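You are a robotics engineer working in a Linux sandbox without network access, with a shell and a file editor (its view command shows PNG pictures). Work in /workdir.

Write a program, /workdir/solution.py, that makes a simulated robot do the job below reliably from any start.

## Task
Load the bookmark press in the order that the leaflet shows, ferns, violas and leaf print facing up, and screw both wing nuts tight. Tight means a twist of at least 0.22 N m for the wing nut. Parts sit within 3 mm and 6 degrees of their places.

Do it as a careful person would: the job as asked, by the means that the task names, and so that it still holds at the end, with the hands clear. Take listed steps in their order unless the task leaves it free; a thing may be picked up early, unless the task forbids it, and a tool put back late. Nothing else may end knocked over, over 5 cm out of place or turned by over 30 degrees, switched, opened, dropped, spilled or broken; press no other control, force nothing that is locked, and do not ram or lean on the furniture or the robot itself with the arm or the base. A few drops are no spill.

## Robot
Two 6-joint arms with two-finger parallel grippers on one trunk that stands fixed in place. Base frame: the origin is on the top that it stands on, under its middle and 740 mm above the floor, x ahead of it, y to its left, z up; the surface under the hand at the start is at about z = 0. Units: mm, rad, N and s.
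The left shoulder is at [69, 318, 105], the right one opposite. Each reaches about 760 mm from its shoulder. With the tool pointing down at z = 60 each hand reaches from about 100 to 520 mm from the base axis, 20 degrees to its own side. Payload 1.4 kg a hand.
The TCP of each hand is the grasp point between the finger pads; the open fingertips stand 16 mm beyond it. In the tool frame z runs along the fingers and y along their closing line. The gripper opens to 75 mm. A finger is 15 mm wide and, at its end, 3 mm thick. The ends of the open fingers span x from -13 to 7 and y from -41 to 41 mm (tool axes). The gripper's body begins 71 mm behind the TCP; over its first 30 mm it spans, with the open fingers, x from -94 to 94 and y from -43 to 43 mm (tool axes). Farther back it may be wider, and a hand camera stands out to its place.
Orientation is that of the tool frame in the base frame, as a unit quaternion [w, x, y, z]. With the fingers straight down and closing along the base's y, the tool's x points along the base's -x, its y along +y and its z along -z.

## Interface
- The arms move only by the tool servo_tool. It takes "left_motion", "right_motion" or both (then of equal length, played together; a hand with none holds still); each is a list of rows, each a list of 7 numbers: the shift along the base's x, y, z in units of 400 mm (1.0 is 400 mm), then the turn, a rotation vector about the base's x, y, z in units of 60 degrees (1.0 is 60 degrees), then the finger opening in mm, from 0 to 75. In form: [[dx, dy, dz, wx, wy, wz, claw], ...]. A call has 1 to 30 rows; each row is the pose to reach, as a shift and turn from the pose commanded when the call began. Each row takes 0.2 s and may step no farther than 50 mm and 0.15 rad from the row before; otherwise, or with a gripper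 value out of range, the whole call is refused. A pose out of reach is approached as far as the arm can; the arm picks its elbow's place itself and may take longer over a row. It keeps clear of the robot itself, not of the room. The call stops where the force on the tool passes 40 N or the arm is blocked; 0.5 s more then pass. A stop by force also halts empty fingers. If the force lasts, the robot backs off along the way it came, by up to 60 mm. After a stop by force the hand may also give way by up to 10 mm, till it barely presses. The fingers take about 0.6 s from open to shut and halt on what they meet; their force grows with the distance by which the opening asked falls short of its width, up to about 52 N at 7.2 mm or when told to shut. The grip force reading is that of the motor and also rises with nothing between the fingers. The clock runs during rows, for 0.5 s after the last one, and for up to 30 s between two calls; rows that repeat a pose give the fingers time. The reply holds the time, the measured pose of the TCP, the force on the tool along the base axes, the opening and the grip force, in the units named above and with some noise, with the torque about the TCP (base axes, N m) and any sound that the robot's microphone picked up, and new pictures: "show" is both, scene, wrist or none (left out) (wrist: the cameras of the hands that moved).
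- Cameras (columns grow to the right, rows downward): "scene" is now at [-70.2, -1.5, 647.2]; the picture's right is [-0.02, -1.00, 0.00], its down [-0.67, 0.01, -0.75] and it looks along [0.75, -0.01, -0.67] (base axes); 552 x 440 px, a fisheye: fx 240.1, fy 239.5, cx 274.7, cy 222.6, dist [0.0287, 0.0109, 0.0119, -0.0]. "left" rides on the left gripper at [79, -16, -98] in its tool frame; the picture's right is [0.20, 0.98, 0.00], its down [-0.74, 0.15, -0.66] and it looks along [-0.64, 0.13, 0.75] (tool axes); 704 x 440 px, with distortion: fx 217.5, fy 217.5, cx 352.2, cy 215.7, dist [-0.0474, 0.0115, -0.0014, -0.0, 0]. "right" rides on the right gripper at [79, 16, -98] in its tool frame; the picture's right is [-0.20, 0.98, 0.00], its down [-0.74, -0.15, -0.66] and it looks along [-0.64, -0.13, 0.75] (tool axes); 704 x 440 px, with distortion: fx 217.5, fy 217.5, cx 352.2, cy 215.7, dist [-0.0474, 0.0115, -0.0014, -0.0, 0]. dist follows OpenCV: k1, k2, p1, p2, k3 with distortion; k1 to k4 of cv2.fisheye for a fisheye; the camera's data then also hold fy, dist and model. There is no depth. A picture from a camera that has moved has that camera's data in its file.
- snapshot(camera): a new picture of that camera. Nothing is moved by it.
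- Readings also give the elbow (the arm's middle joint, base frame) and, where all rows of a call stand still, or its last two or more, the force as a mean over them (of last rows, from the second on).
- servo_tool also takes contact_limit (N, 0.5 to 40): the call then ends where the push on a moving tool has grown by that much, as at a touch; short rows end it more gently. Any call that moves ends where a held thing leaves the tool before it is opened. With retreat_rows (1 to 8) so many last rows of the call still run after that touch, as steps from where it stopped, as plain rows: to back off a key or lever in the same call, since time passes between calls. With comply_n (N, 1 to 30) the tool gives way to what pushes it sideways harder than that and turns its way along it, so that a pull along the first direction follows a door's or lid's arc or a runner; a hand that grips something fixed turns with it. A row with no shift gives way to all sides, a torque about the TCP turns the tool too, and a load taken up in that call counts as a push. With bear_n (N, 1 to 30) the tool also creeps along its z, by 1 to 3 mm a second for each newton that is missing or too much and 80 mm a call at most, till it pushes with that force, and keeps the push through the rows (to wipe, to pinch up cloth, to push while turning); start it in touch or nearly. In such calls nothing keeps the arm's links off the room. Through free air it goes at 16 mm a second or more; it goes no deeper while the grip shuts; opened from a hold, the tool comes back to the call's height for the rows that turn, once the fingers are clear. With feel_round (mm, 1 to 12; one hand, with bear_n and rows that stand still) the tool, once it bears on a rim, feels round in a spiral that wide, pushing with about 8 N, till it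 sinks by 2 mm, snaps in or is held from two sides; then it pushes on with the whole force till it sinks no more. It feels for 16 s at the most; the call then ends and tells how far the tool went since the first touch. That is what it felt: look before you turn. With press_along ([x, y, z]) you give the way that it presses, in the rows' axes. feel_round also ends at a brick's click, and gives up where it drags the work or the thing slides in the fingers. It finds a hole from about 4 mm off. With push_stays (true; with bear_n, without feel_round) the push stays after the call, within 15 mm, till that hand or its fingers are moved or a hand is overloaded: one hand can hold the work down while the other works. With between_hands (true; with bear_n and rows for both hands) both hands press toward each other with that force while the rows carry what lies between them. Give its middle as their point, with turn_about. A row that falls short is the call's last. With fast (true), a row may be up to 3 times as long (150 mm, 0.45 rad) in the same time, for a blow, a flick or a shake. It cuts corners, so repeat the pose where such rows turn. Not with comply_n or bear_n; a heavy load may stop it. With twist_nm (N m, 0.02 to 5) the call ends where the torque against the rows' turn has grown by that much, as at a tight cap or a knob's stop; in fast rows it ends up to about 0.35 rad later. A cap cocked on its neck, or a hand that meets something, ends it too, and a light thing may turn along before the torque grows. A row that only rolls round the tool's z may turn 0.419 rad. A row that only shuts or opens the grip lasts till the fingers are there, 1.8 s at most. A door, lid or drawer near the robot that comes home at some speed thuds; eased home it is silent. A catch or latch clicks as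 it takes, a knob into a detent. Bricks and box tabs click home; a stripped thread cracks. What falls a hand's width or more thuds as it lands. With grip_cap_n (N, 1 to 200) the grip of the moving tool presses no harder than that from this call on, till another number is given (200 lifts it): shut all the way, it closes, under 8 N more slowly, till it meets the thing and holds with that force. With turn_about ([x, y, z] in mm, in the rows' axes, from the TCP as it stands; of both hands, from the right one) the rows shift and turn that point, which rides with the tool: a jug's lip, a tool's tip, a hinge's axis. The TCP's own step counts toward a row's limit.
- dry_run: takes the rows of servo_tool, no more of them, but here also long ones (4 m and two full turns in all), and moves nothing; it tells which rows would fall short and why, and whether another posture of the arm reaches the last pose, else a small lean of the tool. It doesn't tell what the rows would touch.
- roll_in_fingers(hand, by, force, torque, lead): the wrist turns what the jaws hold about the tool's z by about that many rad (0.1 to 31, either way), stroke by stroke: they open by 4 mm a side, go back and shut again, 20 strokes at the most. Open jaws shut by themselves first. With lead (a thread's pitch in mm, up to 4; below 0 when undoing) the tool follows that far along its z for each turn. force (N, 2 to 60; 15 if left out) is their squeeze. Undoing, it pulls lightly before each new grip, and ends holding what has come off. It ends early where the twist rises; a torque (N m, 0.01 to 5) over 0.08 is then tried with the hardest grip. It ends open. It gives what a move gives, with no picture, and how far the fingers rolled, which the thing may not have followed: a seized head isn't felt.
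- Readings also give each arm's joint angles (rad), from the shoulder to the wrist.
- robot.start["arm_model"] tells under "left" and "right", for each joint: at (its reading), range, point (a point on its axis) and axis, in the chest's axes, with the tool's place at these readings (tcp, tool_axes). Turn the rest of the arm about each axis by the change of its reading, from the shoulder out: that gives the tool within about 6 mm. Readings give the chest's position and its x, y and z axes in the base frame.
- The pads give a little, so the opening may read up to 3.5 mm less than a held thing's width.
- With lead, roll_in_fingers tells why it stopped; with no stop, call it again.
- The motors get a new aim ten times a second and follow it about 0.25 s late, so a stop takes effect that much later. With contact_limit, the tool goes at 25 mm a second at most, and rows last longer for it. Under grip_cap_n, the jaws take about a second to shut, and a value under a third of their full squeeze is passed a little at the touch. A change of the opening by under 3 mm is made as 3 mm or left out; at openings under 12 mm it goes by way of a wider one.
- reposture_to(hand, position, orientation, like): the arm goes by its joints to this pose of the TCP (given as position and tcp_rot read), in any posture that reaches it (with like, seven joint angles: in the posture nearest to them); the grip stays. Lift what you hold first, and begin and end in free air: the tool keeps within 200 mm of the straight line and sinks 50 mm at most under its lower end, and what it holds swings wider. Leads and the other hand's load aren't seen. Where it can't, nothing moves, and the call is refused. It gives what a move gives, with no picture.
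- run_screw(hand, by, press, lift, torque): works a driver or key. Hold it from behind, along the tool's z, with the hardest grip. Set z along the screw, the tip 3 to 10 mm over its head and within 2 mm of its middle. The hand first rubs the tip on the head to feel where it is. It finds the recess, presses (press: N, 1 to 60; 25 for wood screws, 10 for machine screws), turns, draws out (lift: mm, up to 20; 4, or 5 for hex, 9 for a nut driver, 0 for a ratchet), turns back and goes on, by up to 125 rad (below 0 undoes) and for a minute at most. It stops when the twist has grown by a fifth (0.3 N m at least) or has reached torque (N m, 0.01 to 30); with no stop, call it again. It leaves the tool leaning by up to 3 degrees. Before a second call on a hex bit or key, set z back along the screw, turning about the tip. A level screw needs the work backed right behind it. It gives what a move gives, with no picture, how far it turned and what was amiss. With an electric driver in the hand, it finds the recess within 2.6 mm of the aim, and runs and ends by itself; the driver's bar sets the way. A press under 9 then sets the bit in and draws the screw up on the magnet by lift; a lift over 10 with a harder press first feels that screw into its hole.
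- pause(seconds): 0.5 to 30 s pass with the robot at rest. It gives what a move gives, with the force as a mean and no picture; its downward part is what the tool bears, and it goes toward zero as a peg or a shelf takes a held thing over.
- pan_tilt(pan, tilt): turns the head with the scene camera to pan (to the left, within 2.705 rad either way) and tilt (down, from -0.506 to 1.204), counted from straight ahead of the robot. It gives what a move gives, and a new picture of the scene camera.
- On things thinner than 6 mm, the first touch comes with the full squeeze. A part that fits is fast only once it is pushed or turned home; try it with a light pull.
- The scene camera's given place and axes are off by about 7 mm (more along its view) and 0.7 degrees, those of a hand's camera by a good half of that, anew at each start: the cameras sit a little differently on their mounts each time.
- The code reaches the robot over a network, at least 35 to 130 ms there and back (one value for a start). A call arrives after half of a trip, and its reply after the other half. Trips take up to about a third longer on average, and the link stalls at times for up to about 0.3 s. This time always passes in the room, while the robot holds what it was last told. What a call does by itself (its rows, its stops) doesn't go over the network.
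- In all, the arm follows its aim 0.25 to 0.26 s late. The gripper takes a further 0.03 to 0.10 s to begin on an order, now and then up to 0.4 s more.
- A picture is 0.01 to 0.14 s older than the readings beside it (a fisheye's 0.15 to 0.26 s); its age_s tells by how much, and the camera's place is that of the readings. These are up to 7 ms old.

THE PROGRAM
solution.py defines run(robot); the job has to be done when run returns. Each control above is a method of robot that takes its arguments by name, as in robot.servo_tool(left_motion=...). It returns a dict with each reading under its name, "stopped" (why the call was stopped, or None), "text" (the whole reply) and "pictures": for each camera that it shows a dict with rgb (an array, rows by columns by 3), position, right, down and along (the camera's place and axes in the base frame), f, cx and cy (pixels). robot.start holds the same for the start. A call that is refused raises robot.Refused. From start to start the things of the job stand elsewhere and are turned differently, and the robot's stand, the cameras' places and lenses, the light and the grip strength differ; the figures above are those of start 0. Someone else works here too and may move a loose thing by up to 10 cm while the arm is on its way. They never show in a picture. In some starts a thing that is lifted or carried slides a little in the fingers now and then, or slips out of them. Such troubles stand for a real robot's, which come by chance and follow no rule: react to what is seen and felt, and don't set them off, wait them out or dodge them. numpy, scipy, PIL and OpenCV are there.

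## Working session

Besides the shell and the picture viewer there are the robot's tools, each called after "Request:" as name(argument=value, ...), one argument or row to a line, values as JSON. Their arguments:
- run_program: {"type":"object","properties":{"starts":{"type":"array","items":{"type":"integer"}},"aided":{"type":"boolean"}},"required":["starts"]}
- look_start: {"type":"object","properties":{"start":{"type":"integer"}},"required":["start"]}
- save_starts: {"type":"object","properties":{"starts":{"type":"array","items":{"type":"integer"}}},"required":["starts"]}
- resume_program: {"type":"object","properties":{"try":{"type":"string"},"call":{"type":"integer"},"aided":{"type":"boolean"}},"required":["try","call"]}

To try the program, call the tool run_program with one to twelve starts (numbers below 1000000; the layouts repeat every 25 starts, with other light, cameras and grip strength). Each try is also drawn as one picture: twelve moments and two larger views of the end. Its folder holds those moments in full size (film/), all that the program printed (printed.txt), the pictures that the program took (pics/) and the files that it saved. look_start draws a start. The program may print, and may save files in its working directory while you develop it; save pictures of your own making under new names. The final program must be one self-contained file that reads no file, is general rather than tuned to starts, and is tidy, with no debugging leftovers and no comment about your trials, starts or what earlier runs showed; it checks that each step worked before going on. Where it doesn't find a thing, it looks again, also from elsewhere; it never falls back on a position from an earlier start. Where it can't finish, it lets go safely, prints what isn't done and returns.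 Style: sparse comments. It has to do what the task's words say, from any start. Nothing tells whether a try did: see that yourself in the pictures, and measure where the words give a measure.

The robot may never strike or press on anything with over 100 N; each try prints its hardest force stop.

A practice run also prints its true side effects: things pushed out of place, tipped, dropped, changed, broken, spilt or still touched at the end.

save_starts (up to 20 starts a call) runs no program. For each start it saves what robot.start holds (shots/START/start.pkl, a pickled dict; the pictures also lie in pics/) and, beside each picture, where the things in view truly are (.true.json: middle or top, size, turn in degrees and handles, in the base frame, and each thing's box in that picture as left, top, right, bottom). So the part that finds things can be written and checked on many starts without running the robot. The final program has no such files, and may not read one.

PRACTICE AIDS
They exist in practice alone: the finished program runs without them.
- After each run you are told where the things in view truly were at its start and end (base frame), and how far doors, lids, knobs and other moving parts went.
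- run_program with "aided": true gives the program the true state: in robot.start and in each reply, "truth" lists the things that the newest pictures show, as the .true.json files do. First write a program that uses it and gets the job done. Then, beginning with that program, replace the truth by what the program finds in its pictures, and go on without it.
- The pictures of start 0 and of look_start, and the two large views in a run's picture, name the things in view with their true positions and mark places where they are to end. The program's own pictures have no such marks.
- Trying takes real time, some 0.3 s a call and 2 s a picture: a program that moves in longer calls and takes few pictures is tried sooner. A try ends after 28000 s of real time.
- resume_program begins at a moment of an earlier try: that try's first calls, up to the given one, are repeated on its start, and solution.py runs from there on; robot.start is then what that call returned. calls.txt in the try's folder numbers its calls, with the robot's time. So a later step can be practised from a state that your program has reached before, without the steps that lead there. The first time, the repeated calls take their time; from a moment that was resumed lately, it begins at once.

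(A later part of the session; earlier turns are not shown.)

```bash
cd /workdir && cat src/i_find.py
```

```text
# ---------------------------------------------------------------- finding the things

LONG_THINGS = {'base': 1, 'board': 1, 'fern': 1, 'viola': 1, 'spacer': 2, 'top': 1}
NEIGHBOURS = {'base': ('board',), 'board': ('base',), 'fern': ('viola', 'rest'), 'viola': ('fern', 'rest'),
              'spacer': ('fern', 'top', 'rest'), 'top': ('spacer', 'rest'), 'washer': ('board',),
              'nut': ('board', 'base')}
# Heading and lean of the left and the right upper arm, in degrees, for one overview after the other.
STANCES = (((0, 5), (0, 5)), ((-50, 45), (-25, -15)), ((25, -15), (50, 45)), ((-30, -15), (30, -15)),
           ((50, 20), (-50, 20)), ((-15, 40), (15, 40)))
PLACES = on_plane(grid(np.arange(40, 720, 20.), np.arange(-760, 761, 20.)).T, 8.)


def unplaced(kind):
    if kind not in THICKNESS:
        return Thing(kind, np.eye(4), standing(10, 4))
    if kind == 'top':
        return Thing(kind, shift(z=22.), spread_of(10, 6, 12, 4, 4))
    return Thing(kind, shift(z=REST_TOP + THICKNESS[kind]), spread_of(10, 1.5, 1, .5, 4))


class Finder(Watch):
    def __init__(self, robot):
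        super().__init__([Hand(robot, name) for name in ('left', 'right')])
        self.robot, self.overviews, self.loose = robot, [], dict(LONG_THINGS, washer=2, nut=2)
        self.washers, self.nuts = (), {}

    def overview(self, pan=0.):
        self.robot.pan_tilt(pan=pan, tilt=1.)
        view = View(self.robot.snapshot(camera='scene')['pictures']['scene'])
        for hand in self.hands:
            view.hide_balls(*self.shade(hand, hand.q))
        view.hide_balls([(0, 0, 10), (-60, 0, 10)], [58, 58])
        self.overviews.append(view)
        return view

    def blank_out(self, view):
        for leaflet in self.all('leaflet'):
            view.hide(leaflet.pose, box_corners((-222, -152, 0), (222, 160, 0)))

    def uncover(self):
        """Swings and leans the arms so that they hide other parts of the table than in the last overview."""
        stances = np.array(STANCES[len(self.overviews) % len(STANCES)]) * DEG
        for k in np.argsort(stances[:, 1]):
            spots = self.parking(self.hands[k])
            for spot in spots[np.argsort(norm(spots[:, :2] - stances[k]))[:3]]:
                with suppress(Trouble):
                    self.drive(self.hands[k], spot)
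                    break

    def overlaps(self, thing, others):
        points = apply(thing.pose, thing.balls()[:, :3]) * [1, 1, 0]
        return any((other.distance(points + other.middle() * Z) < 1).mean() > .25 for other in others)

    def explore(self):
        """Finds the leaflet and the long things with the head camera, moving the arms out of its way."""
        sought, found, leaflets = [unplaced(kind) for kind in LONG_THINGS], [], []
        for attempt in range(6):
            view = self.overview((0, 0, .3, -.3, .15, -.15)[attempt])
            if not any(fit.score > .6 and fit.share > .8 for fit in leaflets):
                leaflets.append(find_leaflet(view))
            self.things = []
            self.add(Thing('leaflet', max(leaflets, key=lambda fit: fit.score * fit.share ** .3).pose,
                           [15, 5, 12, DEG, 2 * DEG, DEG]))
            self.blank_out(view)
            found += long_things(view, sought)
            merits = {}
            for merit, thing, T in sorted(found, key=lambda item: -item[0]):
                thing = thing.at(T, thing.spread * [1.2, 1.2, 1, 1, 1, .8])
                if (merit > .2 and len(self.all(thing.kind)) < LONG_THINGS[thing.kind]
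                        and not self.overlaps(thing, self.all(*LONG_THINGS))):
                    merits[self.add(thing)] = merit
            for thing, other in itertools.permutations(merits, 2):
                if merits[thing] > .45 and norm(thing.middle() - other.middle()) < 250:
                    self.admit(thing)
            self.solve()
            if attempt and len(merits) == sum(LONG_THINGS.values()) and min(merits.values()) > .42 - .04 * attempt:
                break
            self.uncover()

    def add_rests(self):
        """The rests are mostly hidden; they lie under the raised plates and toward the darker side of a lone one."""
        plates = [plate for plate in self.all('fern', 'viola', 'spacer') if plate.pose[2, 3] > 14]
        for plate in plates:
            T, sides = level(*plate.pose[:2, 3], 0, yaw_of(plate.pose)), [0]
            if sum(norm(other.middle() - plate.middle()) < 100 for other in plates) == 1:
                strip = on_plane(grid(np.arange(-64, 65, 8), np.arange(32, 105, 6)).T, 3.)
                sides.append(min((-1, 1), key=lambda side: self.brightness(apply(T, strip * [1, side, 1]))))
            for side in sides:
                self.add(Thing('rest', T @ shift(y=side * 76.), standing(2, 1)))

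    def brightness(self, points):
        points = points[np.min([thing.distance(points + 10 * Z) for thing in self.all(*LOOKS)], 0) > 12]
        values = np.concatenate([patch(view, np.eye(4), points[view.covers(points)])[:, 0] - table_tone(view)[0]
                                 for view in self.overviews + self.views])
        return np.median(values) if len(values) else 0.

    def vacant(self, places, kind, views=()):
        """Which places are clear of the leaflet, the robot and known things of this kind, also in these views."""
        known = [thing.middle() for thing in self.all(kind)]
        known += [apply(base.pose, (side * STUD_X, 0, 50)) for base in self.all('base')
                  for side in (self.nuts if kind == 'nut' else self.washers)]
        room = [thing.distance(places) - 8 for thing in self.all('leaflet')]
        room += [norm((places - hand.foot)[..., :2]) - 60 for hand in self.hands]
        for middle in known:
            room.append(norm(places - middle) - 16)
            room += [norm(np.cross(places - middle, unit(places - view.camera[:3, 3]))) - 12 for view in views]
        return np.min(room, 0) > 0

    def fitted(self, thing, views):
        """The thing fitted to these views, or None unless two of them show it and it is not one already known."""
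        for view in views:
            view.things.append(thing)
        self.add(thing)
        self.review(views)
        thing.present = False
        thing.present = self.vacant(thing.middle(), thing.kind) and sum(thing in view.sightings for view in views) > 1
        return thing if thing.present else self.forget(thing)

    def spot_nut(self, views, near, radius):
        places = near * [1, 1, 0] + on_plane(grid(*[np.arange(-radius, radius + 1, 5.)] * 2).T, 9.)
        places = places[self.vacant(places, 'nut', views[-2:])]
        for _ in range(3):
            merits = brass_spots(views, places) if len(places) else np.zeros(1)
            if merits.max() < .25:
                return None
            place = places[np.argmax(merits)]
            close = self.views_of(place, 3)
            nearby = place + grid(*[np.arange(-18, 19, 3.)] * 2, (0, 6, 12, 20)).T
            best = np.argmax(brass_spots(close, nearby) + self.vacant(nearby, 'nut'))
            merit, T = nut_pose(close, nearby[best], self.random)
            nut = merit > .55 and self.fitted(self.settled_nut(T), close)
            if nut:
                return nut
            if merit <= .55 or not self.vacant(T[:3, 3], 'nut'):
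                places = places[norm(places - place) > 30]

    @staticmethod
    def settled_nut(T):
        """The nut near this pose, taken to rest on the table where it nearly does."""
        hub, tilt = apply(T, HUB_HEIGHT / 2 * Z), np.arctan2(norm(T[:2, 2]), T[2, 2])
        way = np.argmin(abs(NUT_TILTS - tilt))
        across, astray = unit(np.cross(Z, T[:3, 2])), NUT_TILTS[way] - tilt
        if abs(astray) > .45 or hub[2] > HUB_LEVELS[way] + 2.6:
            return Thing('nut', T, spread_of(2, 2, 8, 8, 8))
        rested = pose(on_plane(hub[:2], HUB_LEVELS[way]), rot(astray * across) @ T[:3, :3])
        doubt = covariance(spread_of(2, .5, 8, 8, 8))
        doubt[3:, 3:] -= (np.outer(across, across) if way else np.diag([1, 1, 0])) * (7.7 * DEG) ** 2
        carry = adjoint(shift(z=HUB_HEIGHT / 2) @ pose(axes=rested[:3, :3].T))
        return Thing('nut', rested @ shift(z=-HUB_HEIGHT / 2), carry @ doubt @ carry.T)

    def settled_washer(self, washer):
        """The washer, taken to lie flat on what is under it where it nearly does."""
        heights = np.arange(0, washer.pose[2, 3], .25)
        points = ring(washer.middle() * [1, 1, 0], 6.3, 5)[:, None, :3] + np.outer(heights, Z)
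        solid = np.any([thing.distance(points) < .1 for thing in self.all(*LOOKS, 'rest')], 0)
        top = np.median(np.max(heights * solid, 1, initial=0)) + WASHER_THICK
        if washer.pose[2, 2] < .98 or washer.pose[2, 3] > top + 1.5:
            return washer
        return self.renew(washer, shift(*washer.pose[:2, 3], top), spread_of(1, .1, .2, .2, .1))

    def spot_washer(self, views, near, radius):
        steps = np.arange(-radius, radius + 1, 2.5)
        places = near * [1, 1, 0] + grid(steps, steps, (WASHER_THICK, 10, WASHER_TOP, 48)).T
        places = places[self.vacant(places, 'washer', views[-2:])]
        for _ in range(3):
            merits = washer_merit(views, pose(places)) if len(places) else np.zeros(1)
            if merits.max() < .15:
                return None
            place = places[np.argmax(merits)]
            close = self.views_of(place, 3)
            ray = (place - views[-1].camera[:3, 3]) / (place - views[-1].camera[:3, 3])[2]
            line = place + np.outer(np.arange(2, 51, 2) - place[2], ray)
            nearby = (line[:, None] + on_plane(grid(*[np.arange(-14, 15, 2.)] * 2).T, 0)).reshape(-1, 3)
            centre = nearby[np.argmax(washer_merit(close, pose(nearby)) + 9 * self.vacant(nearby, 'washer'))]
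            washer = self.fitted(Thing('washer', pose(centre), spread_of(2, 2, 12, 12, .1)), close)
            if washer and washer_merit(close, washer.pose[None])[0] > .12:
                return self.settled_washer(washer)
            if washer:
                self.forget(washer)
            places = places[cdist(places, line).min(1) > 20]

    def verified(self, thing):
        """The long thing, or None unless two close views show it about where it is supposed to be."""
        self.add(thing)
        with suppress(Trouble):
            close = self.views_of(thing.middle(), 2, above=30., radius=70.)
            self.review(close)
            if (all(thing in view.sightings and view.astray[thing] < 8 for view in close)
                    and np.mean([clarity(view, thing) for view in close]) > .52
                    and any(unmistakable(view, thing) for view in close)
                    and apply(thing.pose, thing.corners())[:, 2].min() > -4
                    and not any(map(thing.coincides, self.all(*LOOKS)))):
                return thing
        return self.forget(thing)

    def spot_long(self, view, lost):
        self.blank_out(view)
        if lost.kind in THICKNESS:
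            sought = [lost.at(shift(z=z), spread_of(8, 8, 10, 5, 4)) for z in (14., 40.)]
        else:
            sought = [lost.at(np.eye(4), standing(8, 4))]
        for merit, thing, T in sorted(sum((long_things(view, [one]) for one in sought), []), key=lambda item: -item[0]):
            flipped = lost.kind == 'base' and T[:3, 0] @ lost.pose[:3, 0] < 0
            thing = thing.at(T @ turn(Z, np.pi * flipped), thing.spread)
            twins = [other for other in self.all(*LOOKS) if other.print == thing.print]
            if (merit > .25 and self.inside(thing.middle()) > -100 and not self.overlaps(thing, twins)
                    and self.verified(thing)):
                return thing

    def spot(self, lost, views, near, radius):
        if lost.print:
            return self.spot_long(views[-1], lost)
        return (self.spot_nut if lost.kind == 'nut' else self.spot_washer)(views, near, radius)

    def search(self, lost, anchors, views=()):
        """Finds a thing whose place is not known: in these views, then looking ever farther around the anchors."""
        lost.present, seen, middle = False, [], np.mean(anchors, 0)
        if views:
            found = self.spot(lost, views, middle, 300 if len(views) > 2 else 130)
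        else:
            at_rest = lost.print and lost in self.things and lost.middle()[2] < STUD_TOP
            found = at_rest and self.verified(lost.at(lost.pose, spread_of(3, 2, 2, 1, 2)))
        for attempt in range(12):
            if found:
                break
            with suppress(Trouble):
                if attempt % 4 == 2 and lost.kind != 'washer':
                    self.uncover()
                    found = self.spot(lost, [self.overview()], middle, 400)
                    continue
                places = PLACES[self.inside(PLACES) > (-60 if lost.print else BORDER - 50)]
                fresh = np.min([norm(places - place) for place in seen] + [np.full(len(places), 150)], 0)
                if lost not in self.things:
                    fresh -= 50 * np.any([view.covers(places, .55) for view in self.views], 0)
                seen.append(places[np.argmax(3 * fresh - cdist(places, anchors[:1 + len(seen)]).min(1))])
                found = self.spot(lost, [self.view_of(seen[-1], 50., radius=90.)], seen[-1], 160)
        if not found:
            raise Trouble(f'a {lost.kind} cannot be found')
        return self.admit(found)

    def recognise(self, view, thing):
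        """The thing as this close view shows it, or None if it is not there."""
        if thing.kind == 'nut':
            brass = evidence([view], 'nut', thing.pose[None], NUT_BODY).mean()
            return thing if thing in view.sightings and brass + view.fits[thing].score > .9 else None
        if thing.kind == 'washer':
            return thing if thing in view.sightings and washer_merit([view], thing.pose[None])[0] > .05 else None
        near = view.fits[thing].score if thing in view.sightings and view.astray[thing] < 5.5 else 0.
        spread = np.maximum(np.sqrt(np.diag(covariance(thing.spread))), spread_of(8, 0, 0, 0, 4))
        wide = locate(view, thing.model, thing.pose, spread)
        if (wide.score > max(.5, near + .07) and wide.share > .3
                and resembles(view, wide.pose @ shift(z=thing.top), thing.print)):
            view.sightings.pop(thing, None)
            thing = self.renew(thing, wide.pose, spread)
            view.things.append(thing)
            view.fits[thing] = self.sight(view, thing)
            self.solve()
        return thing if thing in view.sightings and view.astray[thing] < 10 else None

    def confirm(self, view, thing):
        """The thing as this view or one from another side shows it; it is searched for if it has gone."""
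        views, place = [view], thing.middle()
        for second in (False, True):
            if second:
                views.append(self.view_of(place, place[2], radius=70. if thing.print else 25., unlike=views))
            found = self.recognise(views[-1], thing)
            if found:
                return self.admit(found)
            thing = self.latest(thing)
            views[-1].sightings.pop(thing, None)
        return self.search(thing, [place], views)

    def gather(self, kind, views=()):
        """Searches till as many loose things of this kind are known as there are."""
        while len(self.all(kind)) < self.loose[kind]:
            gone = [thing for thing in self.things if thing.kind == kind and not thing.present][-1:]
            anchors = gone + self.all(*NEIGHBOURS[kind]) or self.all()
            self.search(gone[0] if gone else unplaced(kind), [thing.middle() for thing in anchors], views)

    def clearly_seen(self, thing):
        return any(clarity(view, thing) > .56 and view.fits[thing].share > .6 and unmistakable(view, thing)
                   for view in self.views if thing in view.sightings)

    def likeness(self, thing):
        views = [view for view in self.views if thing in view.sightings]
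        odd = [odd[thing.print] for odd in (oddness(view, thing.face()) for view in views) if odd] or [1.]
        return np.median([view.fits[thing].score for view in views]) - .25 * np.median(odd)

    def take_stock(self):
        if not self.views:
            self.explore()
        self.calibrate(min(self.hands, key=lambda hand: sum(norm(t.middle() - hand.foot) for t in self.all())))
        for thing in self.all(*LONG_THINGS):
            views = [view for view in self.views if thing in view.sightings]
            if len(views) > 1:
                self.recognise(max(views, key=lambda view: view.fits[thing].share), thing)
                thing = self.latest(thing)
            if len(views) < 2 or not self.clearly_seen(thing):
                with suppress(Trouble):
                    self.recognise(self.view_of(thing.middle(), 15., radius=70.), thing)
                thing = self.latest(thing)
            (self.admit if self.clearly_seen(thing) else self.forget)(thing)
        for thing in sorted(self.all(*LONG_THINGS), key=self.likeness):
            if sum(norm((thing.pose - other.pose)[:2, 3]) < 25 for other in self.all(*LONG_THINGS)) > 1:
                self.forget(thing)
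        for kind in LONG_THINGS:
            self.gather(kind)
        self.gather('nut', self.overviews + self.views)
        self.add_rests()
        board = self.all('board')[0]
        board.model = partial(board_edges, seats=())
        for seat in board.pose @ WASHER_SEATS:
            washer = self.add(Thing('washer', seat, standing(1.5, .1)))
            for view in self.views:
                view.things.append(washer)
                self.sight(view, washer)
        self.solve()
```

```bash
cd /workdir && cat src/j_carry.py
```

```text
# ---------------------------------------------------------------- carrying

# Tool poses in a thing's frame, how awkward each is, the fingers' opening, their force and the width that they hold.
Grip = namedtuple('Grip', 'tools costs opening force width')

# Poses to put a thing in, their costs, the heights above them that it passes, the angle by which
# a tool pose is unfit for them, and the hands that may do it.
Goals = namedtuple('Goals', 'poses costs heights unfit hands')
Plan = namedtuple('Plan', 'cost hand thing grip tool goal')
Drag = namedtuple('Drag', 'cost hand tool way back length')
LEEWAY = 2.5
MAKESHIFT = 30.  # cost of a grip that only serves to move a plate to a better place


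def wing_grip(tilt=0., end=0., depth=6.5):
    return shift(z=WING_WIDEST) @ turn(X, tilt) @ turn(Z, end + np.pi / 2) @ DOWN @ shift(z=depth - TIP)


def nut_grips():
    """By the tips of the wings, by the faces of the hub with the fingers short of the wings, and across the hub."""
    end, tilt, roll, less = grid((0, np.pi), np.arange(-175, 181, 5) * DEG, (0, -.15, .15), (0, 1.2, 3))
    depth = np.where(abs(tilt) < .4, 6.5, 4.5) + 19 * abs(np.sin(roll) * np.sin(tilt)) - less
    wings = turn(Z, roll) @ wing_grip(tilt, end, depth), 15 * abs(roll) + less * (1 + less * abs(np.sin(tilt)))
    side, end, pitch = grid((0, np.pi), (0, np.pi), np.arange(-25, 26, 5) * DEG)
    hub = (level(0, 0, HUB_HEIGHT / 2, side + pitch) @ turn(X, np.pi / 2) @ turn(Z, end)
           @ shift(z=-TIP - 4 - 3 * abs(pitch)))
    faces = [Grip(hub, abs(pitch) / (12 * DEG) + cost, opening, 18, HUB_HEIGHT - .5)
             for opening, cost in ((26, 0), (16, 3))]
    end, roll, pitch = grid((0, np.pi), (0, -.4, .4), np.arange(-175, 181, 5) * DEG)
    tips = shift(z=np.minimum(1.8 + 4 * abs(pitch), 5)) @ downward(end + roll, pitch)
    tools, costs = tips @ shift(z=2 * (abs(pitch) > .8) - TIP), 15 * abs(roll) + 5 * np.minimum(abs(pitch), 1.5)
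    across = [Grip(tools, costs + cost, opening, 18, 2 * HUB_RADIUS - .5) for opening, cost in ((30, 8), (22, 11))]
    return [Grip(*wings, 54, 18, WING_SPAN), *faces, *across]


def plate_grip(kind, offsets, cost=0.):
    """Across the plate, so far from its middle."""
    end, offset, pitch, lean, less = grid((0, np.pi), offsets, np.arange(-24, 25, 6) * DEG,
                                          np.arange(-12, 13, 3) * DEG, (0, 2, 3.5, 4.7))
    thin = THICKNESS[kind] < 5
    depth = np.where(lean, 5.3, 6.5 if thin else 8) + 25 * abs(np.sin(lean)) - less
    tools = turn(Z, end) @ shift(-offset, 0, -depth) @ downward(0, pitch, lean) @ shift(z=-TIP)
    costs = abs(pitch) / (12 * DEG) + abs(lean) / (3 * DEG) + abs(offset - 20) / (30 if thin else 15) + 1.5 * less
    return Grip(tools, costs + cost, 63, 10 if thin else 25, 49.6)


@lru_cache(None)
def grips(kind):
    if kind == 'nut':
        return nut_grips()
    if kind == 'washer':
        yaw, pitch, depth = grid(np.arange(24) * 15 * DEG, np.arange(-32, 33, 8) * DEG, (5, 3.5, 2.6))
        tools = turn(Z, yaw) @ shift(z=-depth) @ downward(0, pitch) @ shift(z=-TIP)
        return [Grip(tools, abs(pitch) / (8 * DEG) + 5 - depth, 36, 12, 22.8)]
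    if kind == 'base':
        end, offset, pitch = grid((0, np.pi), (0, 12), np.arange(-16, 17, 4) * DEG)
        tools = turn(Z, end) @ shift(-offset, 0, 7) @ downward(0, pitch) @ shift(z=-TIP)
        return [Grip(tools, abs(pitch) / (6 * DEG) + offset / 12, 63, 35, 49.6)]
    return [plate_grip(kind, (-20, 0, 14, 28, 48, 72)), plate_grip(kind, (-88, -72, -50), MAKESHIFT)]


def tilt_of(tools):
    return np.arccos(np.clip(-tools[..., 2, 2], -1, 1))


def tilt_beyond(limit):
    return lambda tools: tilt_of(tools) - limit * DEG


def rise(tools, opened):
    """How far the tool must rise for its lower finger to keep its height while the fingers open by so much."""
    return abs(tools[..., 2, 1]) * opened / 2


def parting(grip):
    """How far the fingers open to let go."""
    return max(grip.opening, 28)


def strain(hand, tools, heights, least=.03):
    """How hard it is for the arm to hold these poses at these heights above them; infinite if it cannot."""
    q = np.array([hand.joints(shift(z=height) @ tools) for height in heights])
    room, folded = joint_room(q).min(0), np.maximum(q[0, ..., 2] - 2.2, 0)
    costs = 12 * np.maximum(.2 - room, 0) + 8 * folded + norm(tools[..., :2, 3] - hand.foot[:2]) / 200 + tilt_of(tools)
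    return np.where(room > least, costs, np.inf)


def settled(thing, T):
    """The thing as it comes to rest when it is let go in this pose on the table."""
    flat = level(*T[:2, 3], -thing.corners()[:, 2].min(), yaw_of(T))
    if thing.kind != 'nut':
        return thing.at(flat, standing(3, 3 if thing.print else .1))
    return Finder.settled_nut(flat if T[2, 2] > .8 else T)


class Carrier(Finder):
    leeway = LEEWAY

    def roomy(self, hand, tools, heights, opening, skip):
        q = hand.joints(np.array([shift(z=height) @ tools for height in heights]))
        good = self.clearance(hand, q, opening, skip, floor=-2.2).min(0) > self.leeway
        if good.any():
            good[good] = self.unhindered(hand, q[-1, good])
        return good

    def placings(self, hand, thing, grip, goals, slack=0.):
        """Plans that put a thing held by one of these grips at one of the goals, the cheapest first."""
        ends = goals.poses[:, None] @ grip.tools
        goal, tool = np.nonzero(goals.unfit(ends) < slack)
        if not len(goal):
            return
        ends = ends[goal, tool]
        totals = grip.costs[tool] + goals.costs[goal] + strain(hand, ends, goals.heights, .005 if slack else .03)
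        order, used = np.argsort(totals)[:min(600, np.isfinite(totals).sum())], set()
        skip = [thing] + self.all('base') * bool(thing.kind == 'base' or goals.poses[0, 2, 3] > 40)
        for begin in range(0, len(order), 60):
            batch = order[begin:begin + 60]
            opened = shift(z=10 * slack + rise(ends[batch], parting(grip) - grip.width)) @ ends[batch]
            for k in batch[self.roomy(hand, opened, goals.heights, parting(grip), skip)]:
                if goal[k] not in used:
                    used.add(goal[k])
                    yield Plan(totals[k], hand, thing, grip, grip.tools[tool[k]], goals.poses[goal[k]])

    def plans(self, thing, goals, count=1):
        """The cheapest ways to take the thing and put it at one of the goals."""
        found, graze = [], 3.6 * (thing.kind == 'washer')
        for hand, grip in itertools.product(goals.hands, grips(thing.kind)):
            tools = thing.pose @ grip.tools
            costs = np.where(tilt_of(tools) < 52 * DEG, grip.costs + .5 * (not hand.calibrated), np.inf)
            costs[np.isfinite(costs)] += strain(hand, tools[np.isfinite(costs)], (0, 14))
            usable = np.argsort(costs)[:min(900, np.isfinite(costs).sum())]
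            usable = usable[self.roomy(hand, tools[usable], (graze, 14), grip.opening, [thing])]
            if thing.kind in THICKNESS:
                usable = usable[self.clearance(hand, hand.joints(tools[usable]), grip.width, [thing], floor=-2.2) > 1.6]
            usable = usable[::len(usable) * len(goals.poses) // 60000 + 1]
            grip = grip._replace(tools=grip.tools[usable], costs=costs[usable])
            found += itertools.islice(self.placings(hand, thing, grip, goals), count)
        return sorted(found, key=lambda plan: plan.cost)

    def off_others(self, thing, points):
        return np.min([other.distance(points) for other in self.all() if other is not thing], 0)

    def elbow_room(self, thing, poses):
        """Distance of the thing in these poses from all other things, the robot's feet and the area's border."""
        balls = thing.balls()
        points = apply(poses, balls[:, :3])
        room = [self.off_others(thing, points * [1, 1, .2])]
        room += [norm(points[..., :2] - foot[:2]) - 75 for foot in (0 * Z, *(hand.foot for hand in self.hands))]
        return (np.min(room + [self.inside(points) - BORDER + 30], 0) - balls[:, 3]).min(-1)

    def remoteness(self, places):
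        """Grows as these places leave the zone in which a hand works with ease."""
        reach = np.min([abs(norm((places - hand.foot)[:, :2]) - 330) + 40 * (not hand.calibrated)
                        for hand in self.hands], 0)
        return (np.maximum(reach - 60, 0) + np.maximum(240 - places[:, 0], 0)) / 30

    def table_goals(self, thing, upright=False):
        """Random free places on the table; a nut rights itself if it is let go leaning a little."""
        x, y, yaw, lean = self.random.uniform((100, -600, -np.pi, -1), (560, 600, np.pi, 1), (12000, 4)).T
        poses, costs, lean = level(x, y, 0, yaw), 0 * x, np.cbrt(lean) * 33 * DEG
        if upright:
            poses, costs = shift(z=HUB_RADIUS * abs(np.sin(lean)) + .3) @ poses @ turn(X, lean), abs(lean) / (15 * DEG)
        elif thing.kind == 'nut':
            way = self.random.integers(1, 3, len(x))
            poses = shift(z=HUB_LEVELS[way] + .2) @ poses @ turn(X, np.sign(lean) * NUT_TILTS[way])
            poses, costs = poses @ shift(z=-HUB_HEIGHT / 2), 3. * way
        else:
            gaps = self.random.choice((.3, 3.3, 6), len(x))
            poses, costs = shift(z=gaps - thing.corners()[:, 2].min()) @ poses, gaps / 2
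        room = self.elbow_room(thing, poses)
        hardship = np.maximum(40 - room, 0) / 10 + self.remoteness(poses[:, :3, 3])
        good = np.argsort(hardship + 4 * self.random.random(len(x)))
        good = good[room[good] > 14][:900]
        return Goals(poses[good], (costs + hardship)[good], (0, 14), tilt_beyond(64), self.hands)

    def detour(self, thing, goals, stages=2):
        """A plan that sets the thing down where it can be taken on to the goals, after so many stages at most."""
        thing.present, was = False, thing.present
        try:
            for upright in (True, False) if thing.kind == 'nut' and stages > 1 else (thing.kind == 'nut',):
                for plan in self.plans(thing, self.table_goals(thing, upright), 10):
                    moved = settled(thing, plan.goal)
                    if self.plans(moved, goals) if upright or thing.kind != 'nut' else self.detour(moved, goals, 1):
                        return plan
        finally:
            thing.present = was

    def disturb(self, thing, T, doubt):
        """Takes it that the thing now lies about there; a nut may have rolled over and has to be found anew."""
        spread = np.maximum(np.sqrt(np.diag(covariance(thing.spread))), standing(doubt, doubt))
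        self.renew(thing, T, spread).present = thing.kind != 'nut'

    def hover(self, hand, thing, tool, opening):
        """Goes over this tool pose in the thing's frame; returns the thing as seen from there, unless it has moved."""
        self.calibrate(hand)
        hand.opening, planned = opening, thing.pose @ tool
        self.travel(hand, hand.raised(planned, 45), [planned])
        view = self.look(hand)
        thing = self.confirm(view, thing)
        if norm(log6(inv(planned) @ thing.pose @ tool) * [1, 1, 1, 30, 30, 30]) > 6:
            return None
        if view is not self.views[-1]:
            self.travel(hand, hand.raised(planned, 45), [planned])
        return thing

    def pick_up(self, plan):
        """Takes the thing, unless a last look shows that it lies too far from where it was planned."""
        hand, grip = plan.hand, plan.grip
        thing = self.hover(hand, plan.thing, plan.tool, max(grip.opening + 6, 42))
        if not thing:
            return False
        hand.opening, target = grip.opening, thing.pose @ plan.tool
        try:
            if hand.creep(target, (14, 9, 5, 2, 0)) > 4:
                raise Trouble(f'the fingers do not get around the {thing.kind}')
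            hand.grip(0, grip_cap_n=grip.force)
            if abs(hand.gap - grip.width) > 3.5:
                raise Trouble(f'the fingers missed the {thing.kind}')
        except Trouble:
            self.disturb(thing, thing.pose, 3)
            raise
        hand.held, hand.hold, hand.grasp, thing.present = thing, grip, inv(hand.tool()) @ thing.pose, False
        hand.glide(shift(z=14) @ target, hand.raised(target, 45), step=12.)
        self.leeway = LEEWAY
        self.inspect(hand)
        return True

    def inspect(self, hand):
        view = self.look(hand)
        if abs(hand.gap - hand.hold.width) > 4:
            raise Trouble(f'the {hand.held.kind} has slipped')
        return view

    def goals_for(self, hand, goals, slack):
        """The goals that suit the thing as it now lies in the fingers, the best first."""
        grip = hand.hold._replace(tools=inv(hand.grasp)[None], costs=np.zeros(1))
        return (plan.goal for plan in self.placings(hand, hand.held, grip, goals, slack))

    def goal_for(self, hand, goals):
        for goal in self.goals_for(hand, goals, 8 * DEG):
            return goal
        raise Trouble(f'the {hand.held.kind} lies awkwardly in the fingers')

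    def let_go(self, hand):
        tool, width, growth = hand.aimed(), hand.gap, parting(hand.hold) + 2 - hand.gap
        for opened in np.linspace(0, growth, int(rise(tool, growth) / 2.5) + 2)[1:]:
            hand.run([hand.joints(shift(z=rise(tool, opened - 3)) @ tool)], width + opened)
        hand.held, back = None, hand.aimed() @ shift(z=-18)
        back = back if hand.reaches(back, 0) else hand.raised(hand.aimed(), 18)
        hand.glide(back, step=8., rest=0)
        hand.glide(hand.raised(back, 32), opening=max(hand.opening, 42))

    def set_down(self, hand, goal):
        thing = hand.held
        self.travel(hand, hand.raised(goal @ inv(hand.grasp), 45), [goal @ inv(hand.grasp)])
        self.inspect(hand)
        hand.creep(goal @ inv(hand.grasp), (12, 6, 2.5, 0))
        thing = self.add(settled(thing, goal))
        self.let_go(hand)
        view = self.look(hand)
        return self.search(thing, [thing.middle()], [view]) if thing.kind == 'nut' else self.confirm(view, thing)

    def lay_aside(self, hand, near=None):
        """Sets the held thing down on the table, if it can be at the given pose or near it."""
        uprights = (True, False) if near is None else (near[2, 2] > .8,)
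        for slack, upright in itertools.product((2 * DEG, 12 * DEG), uprights if hand.held.kind == 'nut' else (False,)):
            goals = self.table_goals(hand.held, upright)
            if near is not None:
                poses = np.concatenate([near[None], goals.poses])
                costs = np.r_[-2, goals.costs] + norm(poses - near)[:, :3].sum(1) / 50
                goals = goals._replace(poses=poses, costs=costs)
            for goal in self.goals_for(hand, goals, slack):
                return self.set_down(hand, goal)
        raise Trouble(f'there is no place for the {hand.held.kind}')

    def crowding(self, thing, poses):
        """Grows as other things leave the fingers less room beside the thing in these poses."""
        if not thing.print:
            return np.maximum(30 - self.elbow_room(thing, poses), 0) / 2
        room = self.off_others(thing, apply(poses, grid((-72, -25, 25, 72), (-32, 32), (0,)).T))
        lack = np.maximum(14 - room.reshape(-1, 4, 2).min(2), 0)
        return lack.min(1) + lack.mean(1)

    def slides(self, thing):
        """Direction, length and remaining hardship of the free slides that bring the thing to a handier place."""
        heading, length = grid(np.arange(0, 360, 90 if thing.print else 45) * DEG, (0, 18, 45, 75))
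        ways = turn(Z, yaw_of(thing.pose) + heading)[:, :3, 0]
        moves = length[:, None] * ways
        points = apply(thing.pose, thing.balls(7)[:, :3]) + np.multiply.outer((.25, .5, .75, 1), moves[:, None])
        room = self.off_others(thing, points).min((0, 2))
        hardship = 4 * self.remoteness(thing.middle() + moves) + self.crowding(thing, pose(moves) @ thing.pose)
        good = (room > min(room[0] - .2, -1)) & (hardship < hardship[0] - 1)
        return ways[good], length[good], hardship[good]

    def drags(self, thing):
        """Ways to slide the thing, the best first: pushed from a little way back, or a card by bearing on its face."""
        slides, found = self.slides(thing), []
        if not len(slides[0]):
            return []
        backs = (6, 10, 15) + (0,) * (thing.kind in (*BLOTTERS, 'spacer'))
        slide, yaw, lean, back = grid(range(len(slides[0])), np.arange(12) * 30 * DEG, np.arange(0, 43, 6) * DEG, backs)
        ways, length, hardship = (values[slide.astype(int)] for values in slides)
        behind = (ways @ (thing.middle() - apply(thing.pose, thing.corners())).T).max(1) + back
        tips = (thing.middle() - behind[:, None] * ways) * [1, 1, 0] + max(thing.middle()[2] - 5, 2) * Z
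        tips[back == 0] = thing.pose[:3, 3] + 6 * Z
        strokes = (length + back)[:, None] * ways
        for hand in self.hands:
            out = unit((thing.middle() - hand.foot) * [1, 1, 0])
            tools = pose(tips, rot(np.outer(lean, np.cross(out, Z)))) @ downward(yaw) @ shift(z=-TIP)
            costs = strain(hand, tools, (0, 14)) + strain(hand, pose(strokes) @ tools, (0,))
            costs += 2 * lean + np.where(back, back / 5, 5) + hardship
            best = np.argsort(costs)[:min(900, np.isfinite(costs).sum())]
            best = best[self.roomy(hand, tools[best], (0, 8), 2, ())]
            for share in (.33, .67, 1):
                best = best[self.roomy(hand, pose(share * strokes[best]) @ tools[best], (0,), 2, [thing])]
            found += [Drag(costs[k], hand, inv(thing.pose) @ tools[k], ways[k], back[k], length[k]) for k in best[:1]]
        return sorted(found, key=lambda drag: drag.cost)

    def drag(self, thing):
        for _, hand, tool, way, back, length in self.drags(thing):
            thing = self.hover(hand, thing, tool, 40.)
            if thing:
                hand.grip(0, grip_cap_n=10)
                hand.creep(thing.pose @ tool, (14, 9, 5, 2, 0), [(0, 0, TIP)])
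                self.disturb(thing, pose(length * way) @ thing.pose, 8)
                if not back:
                    hand.nudge(-11 * Z)
                hand.nudge((back + length) * way, 6.)
                hand.glide(pose(12 * Z - 4 * way) @ hand.aimed(), hand.raised(hand.aimed(), 50))
                hand.grip(60)
            return True
        return False

    def fetch(self, kind, goals):
        """Takes a thing in a hand that can put it at one of the goals, by way of the table if need be."""
        for _ in range(9):
            self.gather(kind)
            things = self.all(kind)
            direct = sorted((plan for thing in things for plan in self.plans(thing, goals())), key=lambda p: p.cost)
            if direct and (direct[0].cost < MAKESHIFT or kind not in THICKNESS):
                shaky = kind in THICKNESS and direct[0].cost > 11
                if not (shaky and self.drag(direct[0].thing)) and self.pick_up(direct[0]):
                    return direct[0].hand
                continue
            detours = sorted(filter(None, (self.detour(thing, goals()) for thing in things)), key=lambda p: p.cost)
            if detours:
                if self.pick_up(detours[0]):
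                    self.lay_aside(detours[0].hand, detours[0].goal)
            elif not any(self.drag(thing) for thing in things):
                break
        for thing in self.all(kind):
            self.renew(thing, thing.pose, thing.spread).present = False
        self.leeway = max(self.leeway - 1.5, -2)
        raise Trouble(f'the {kind} cannot be taken')
```

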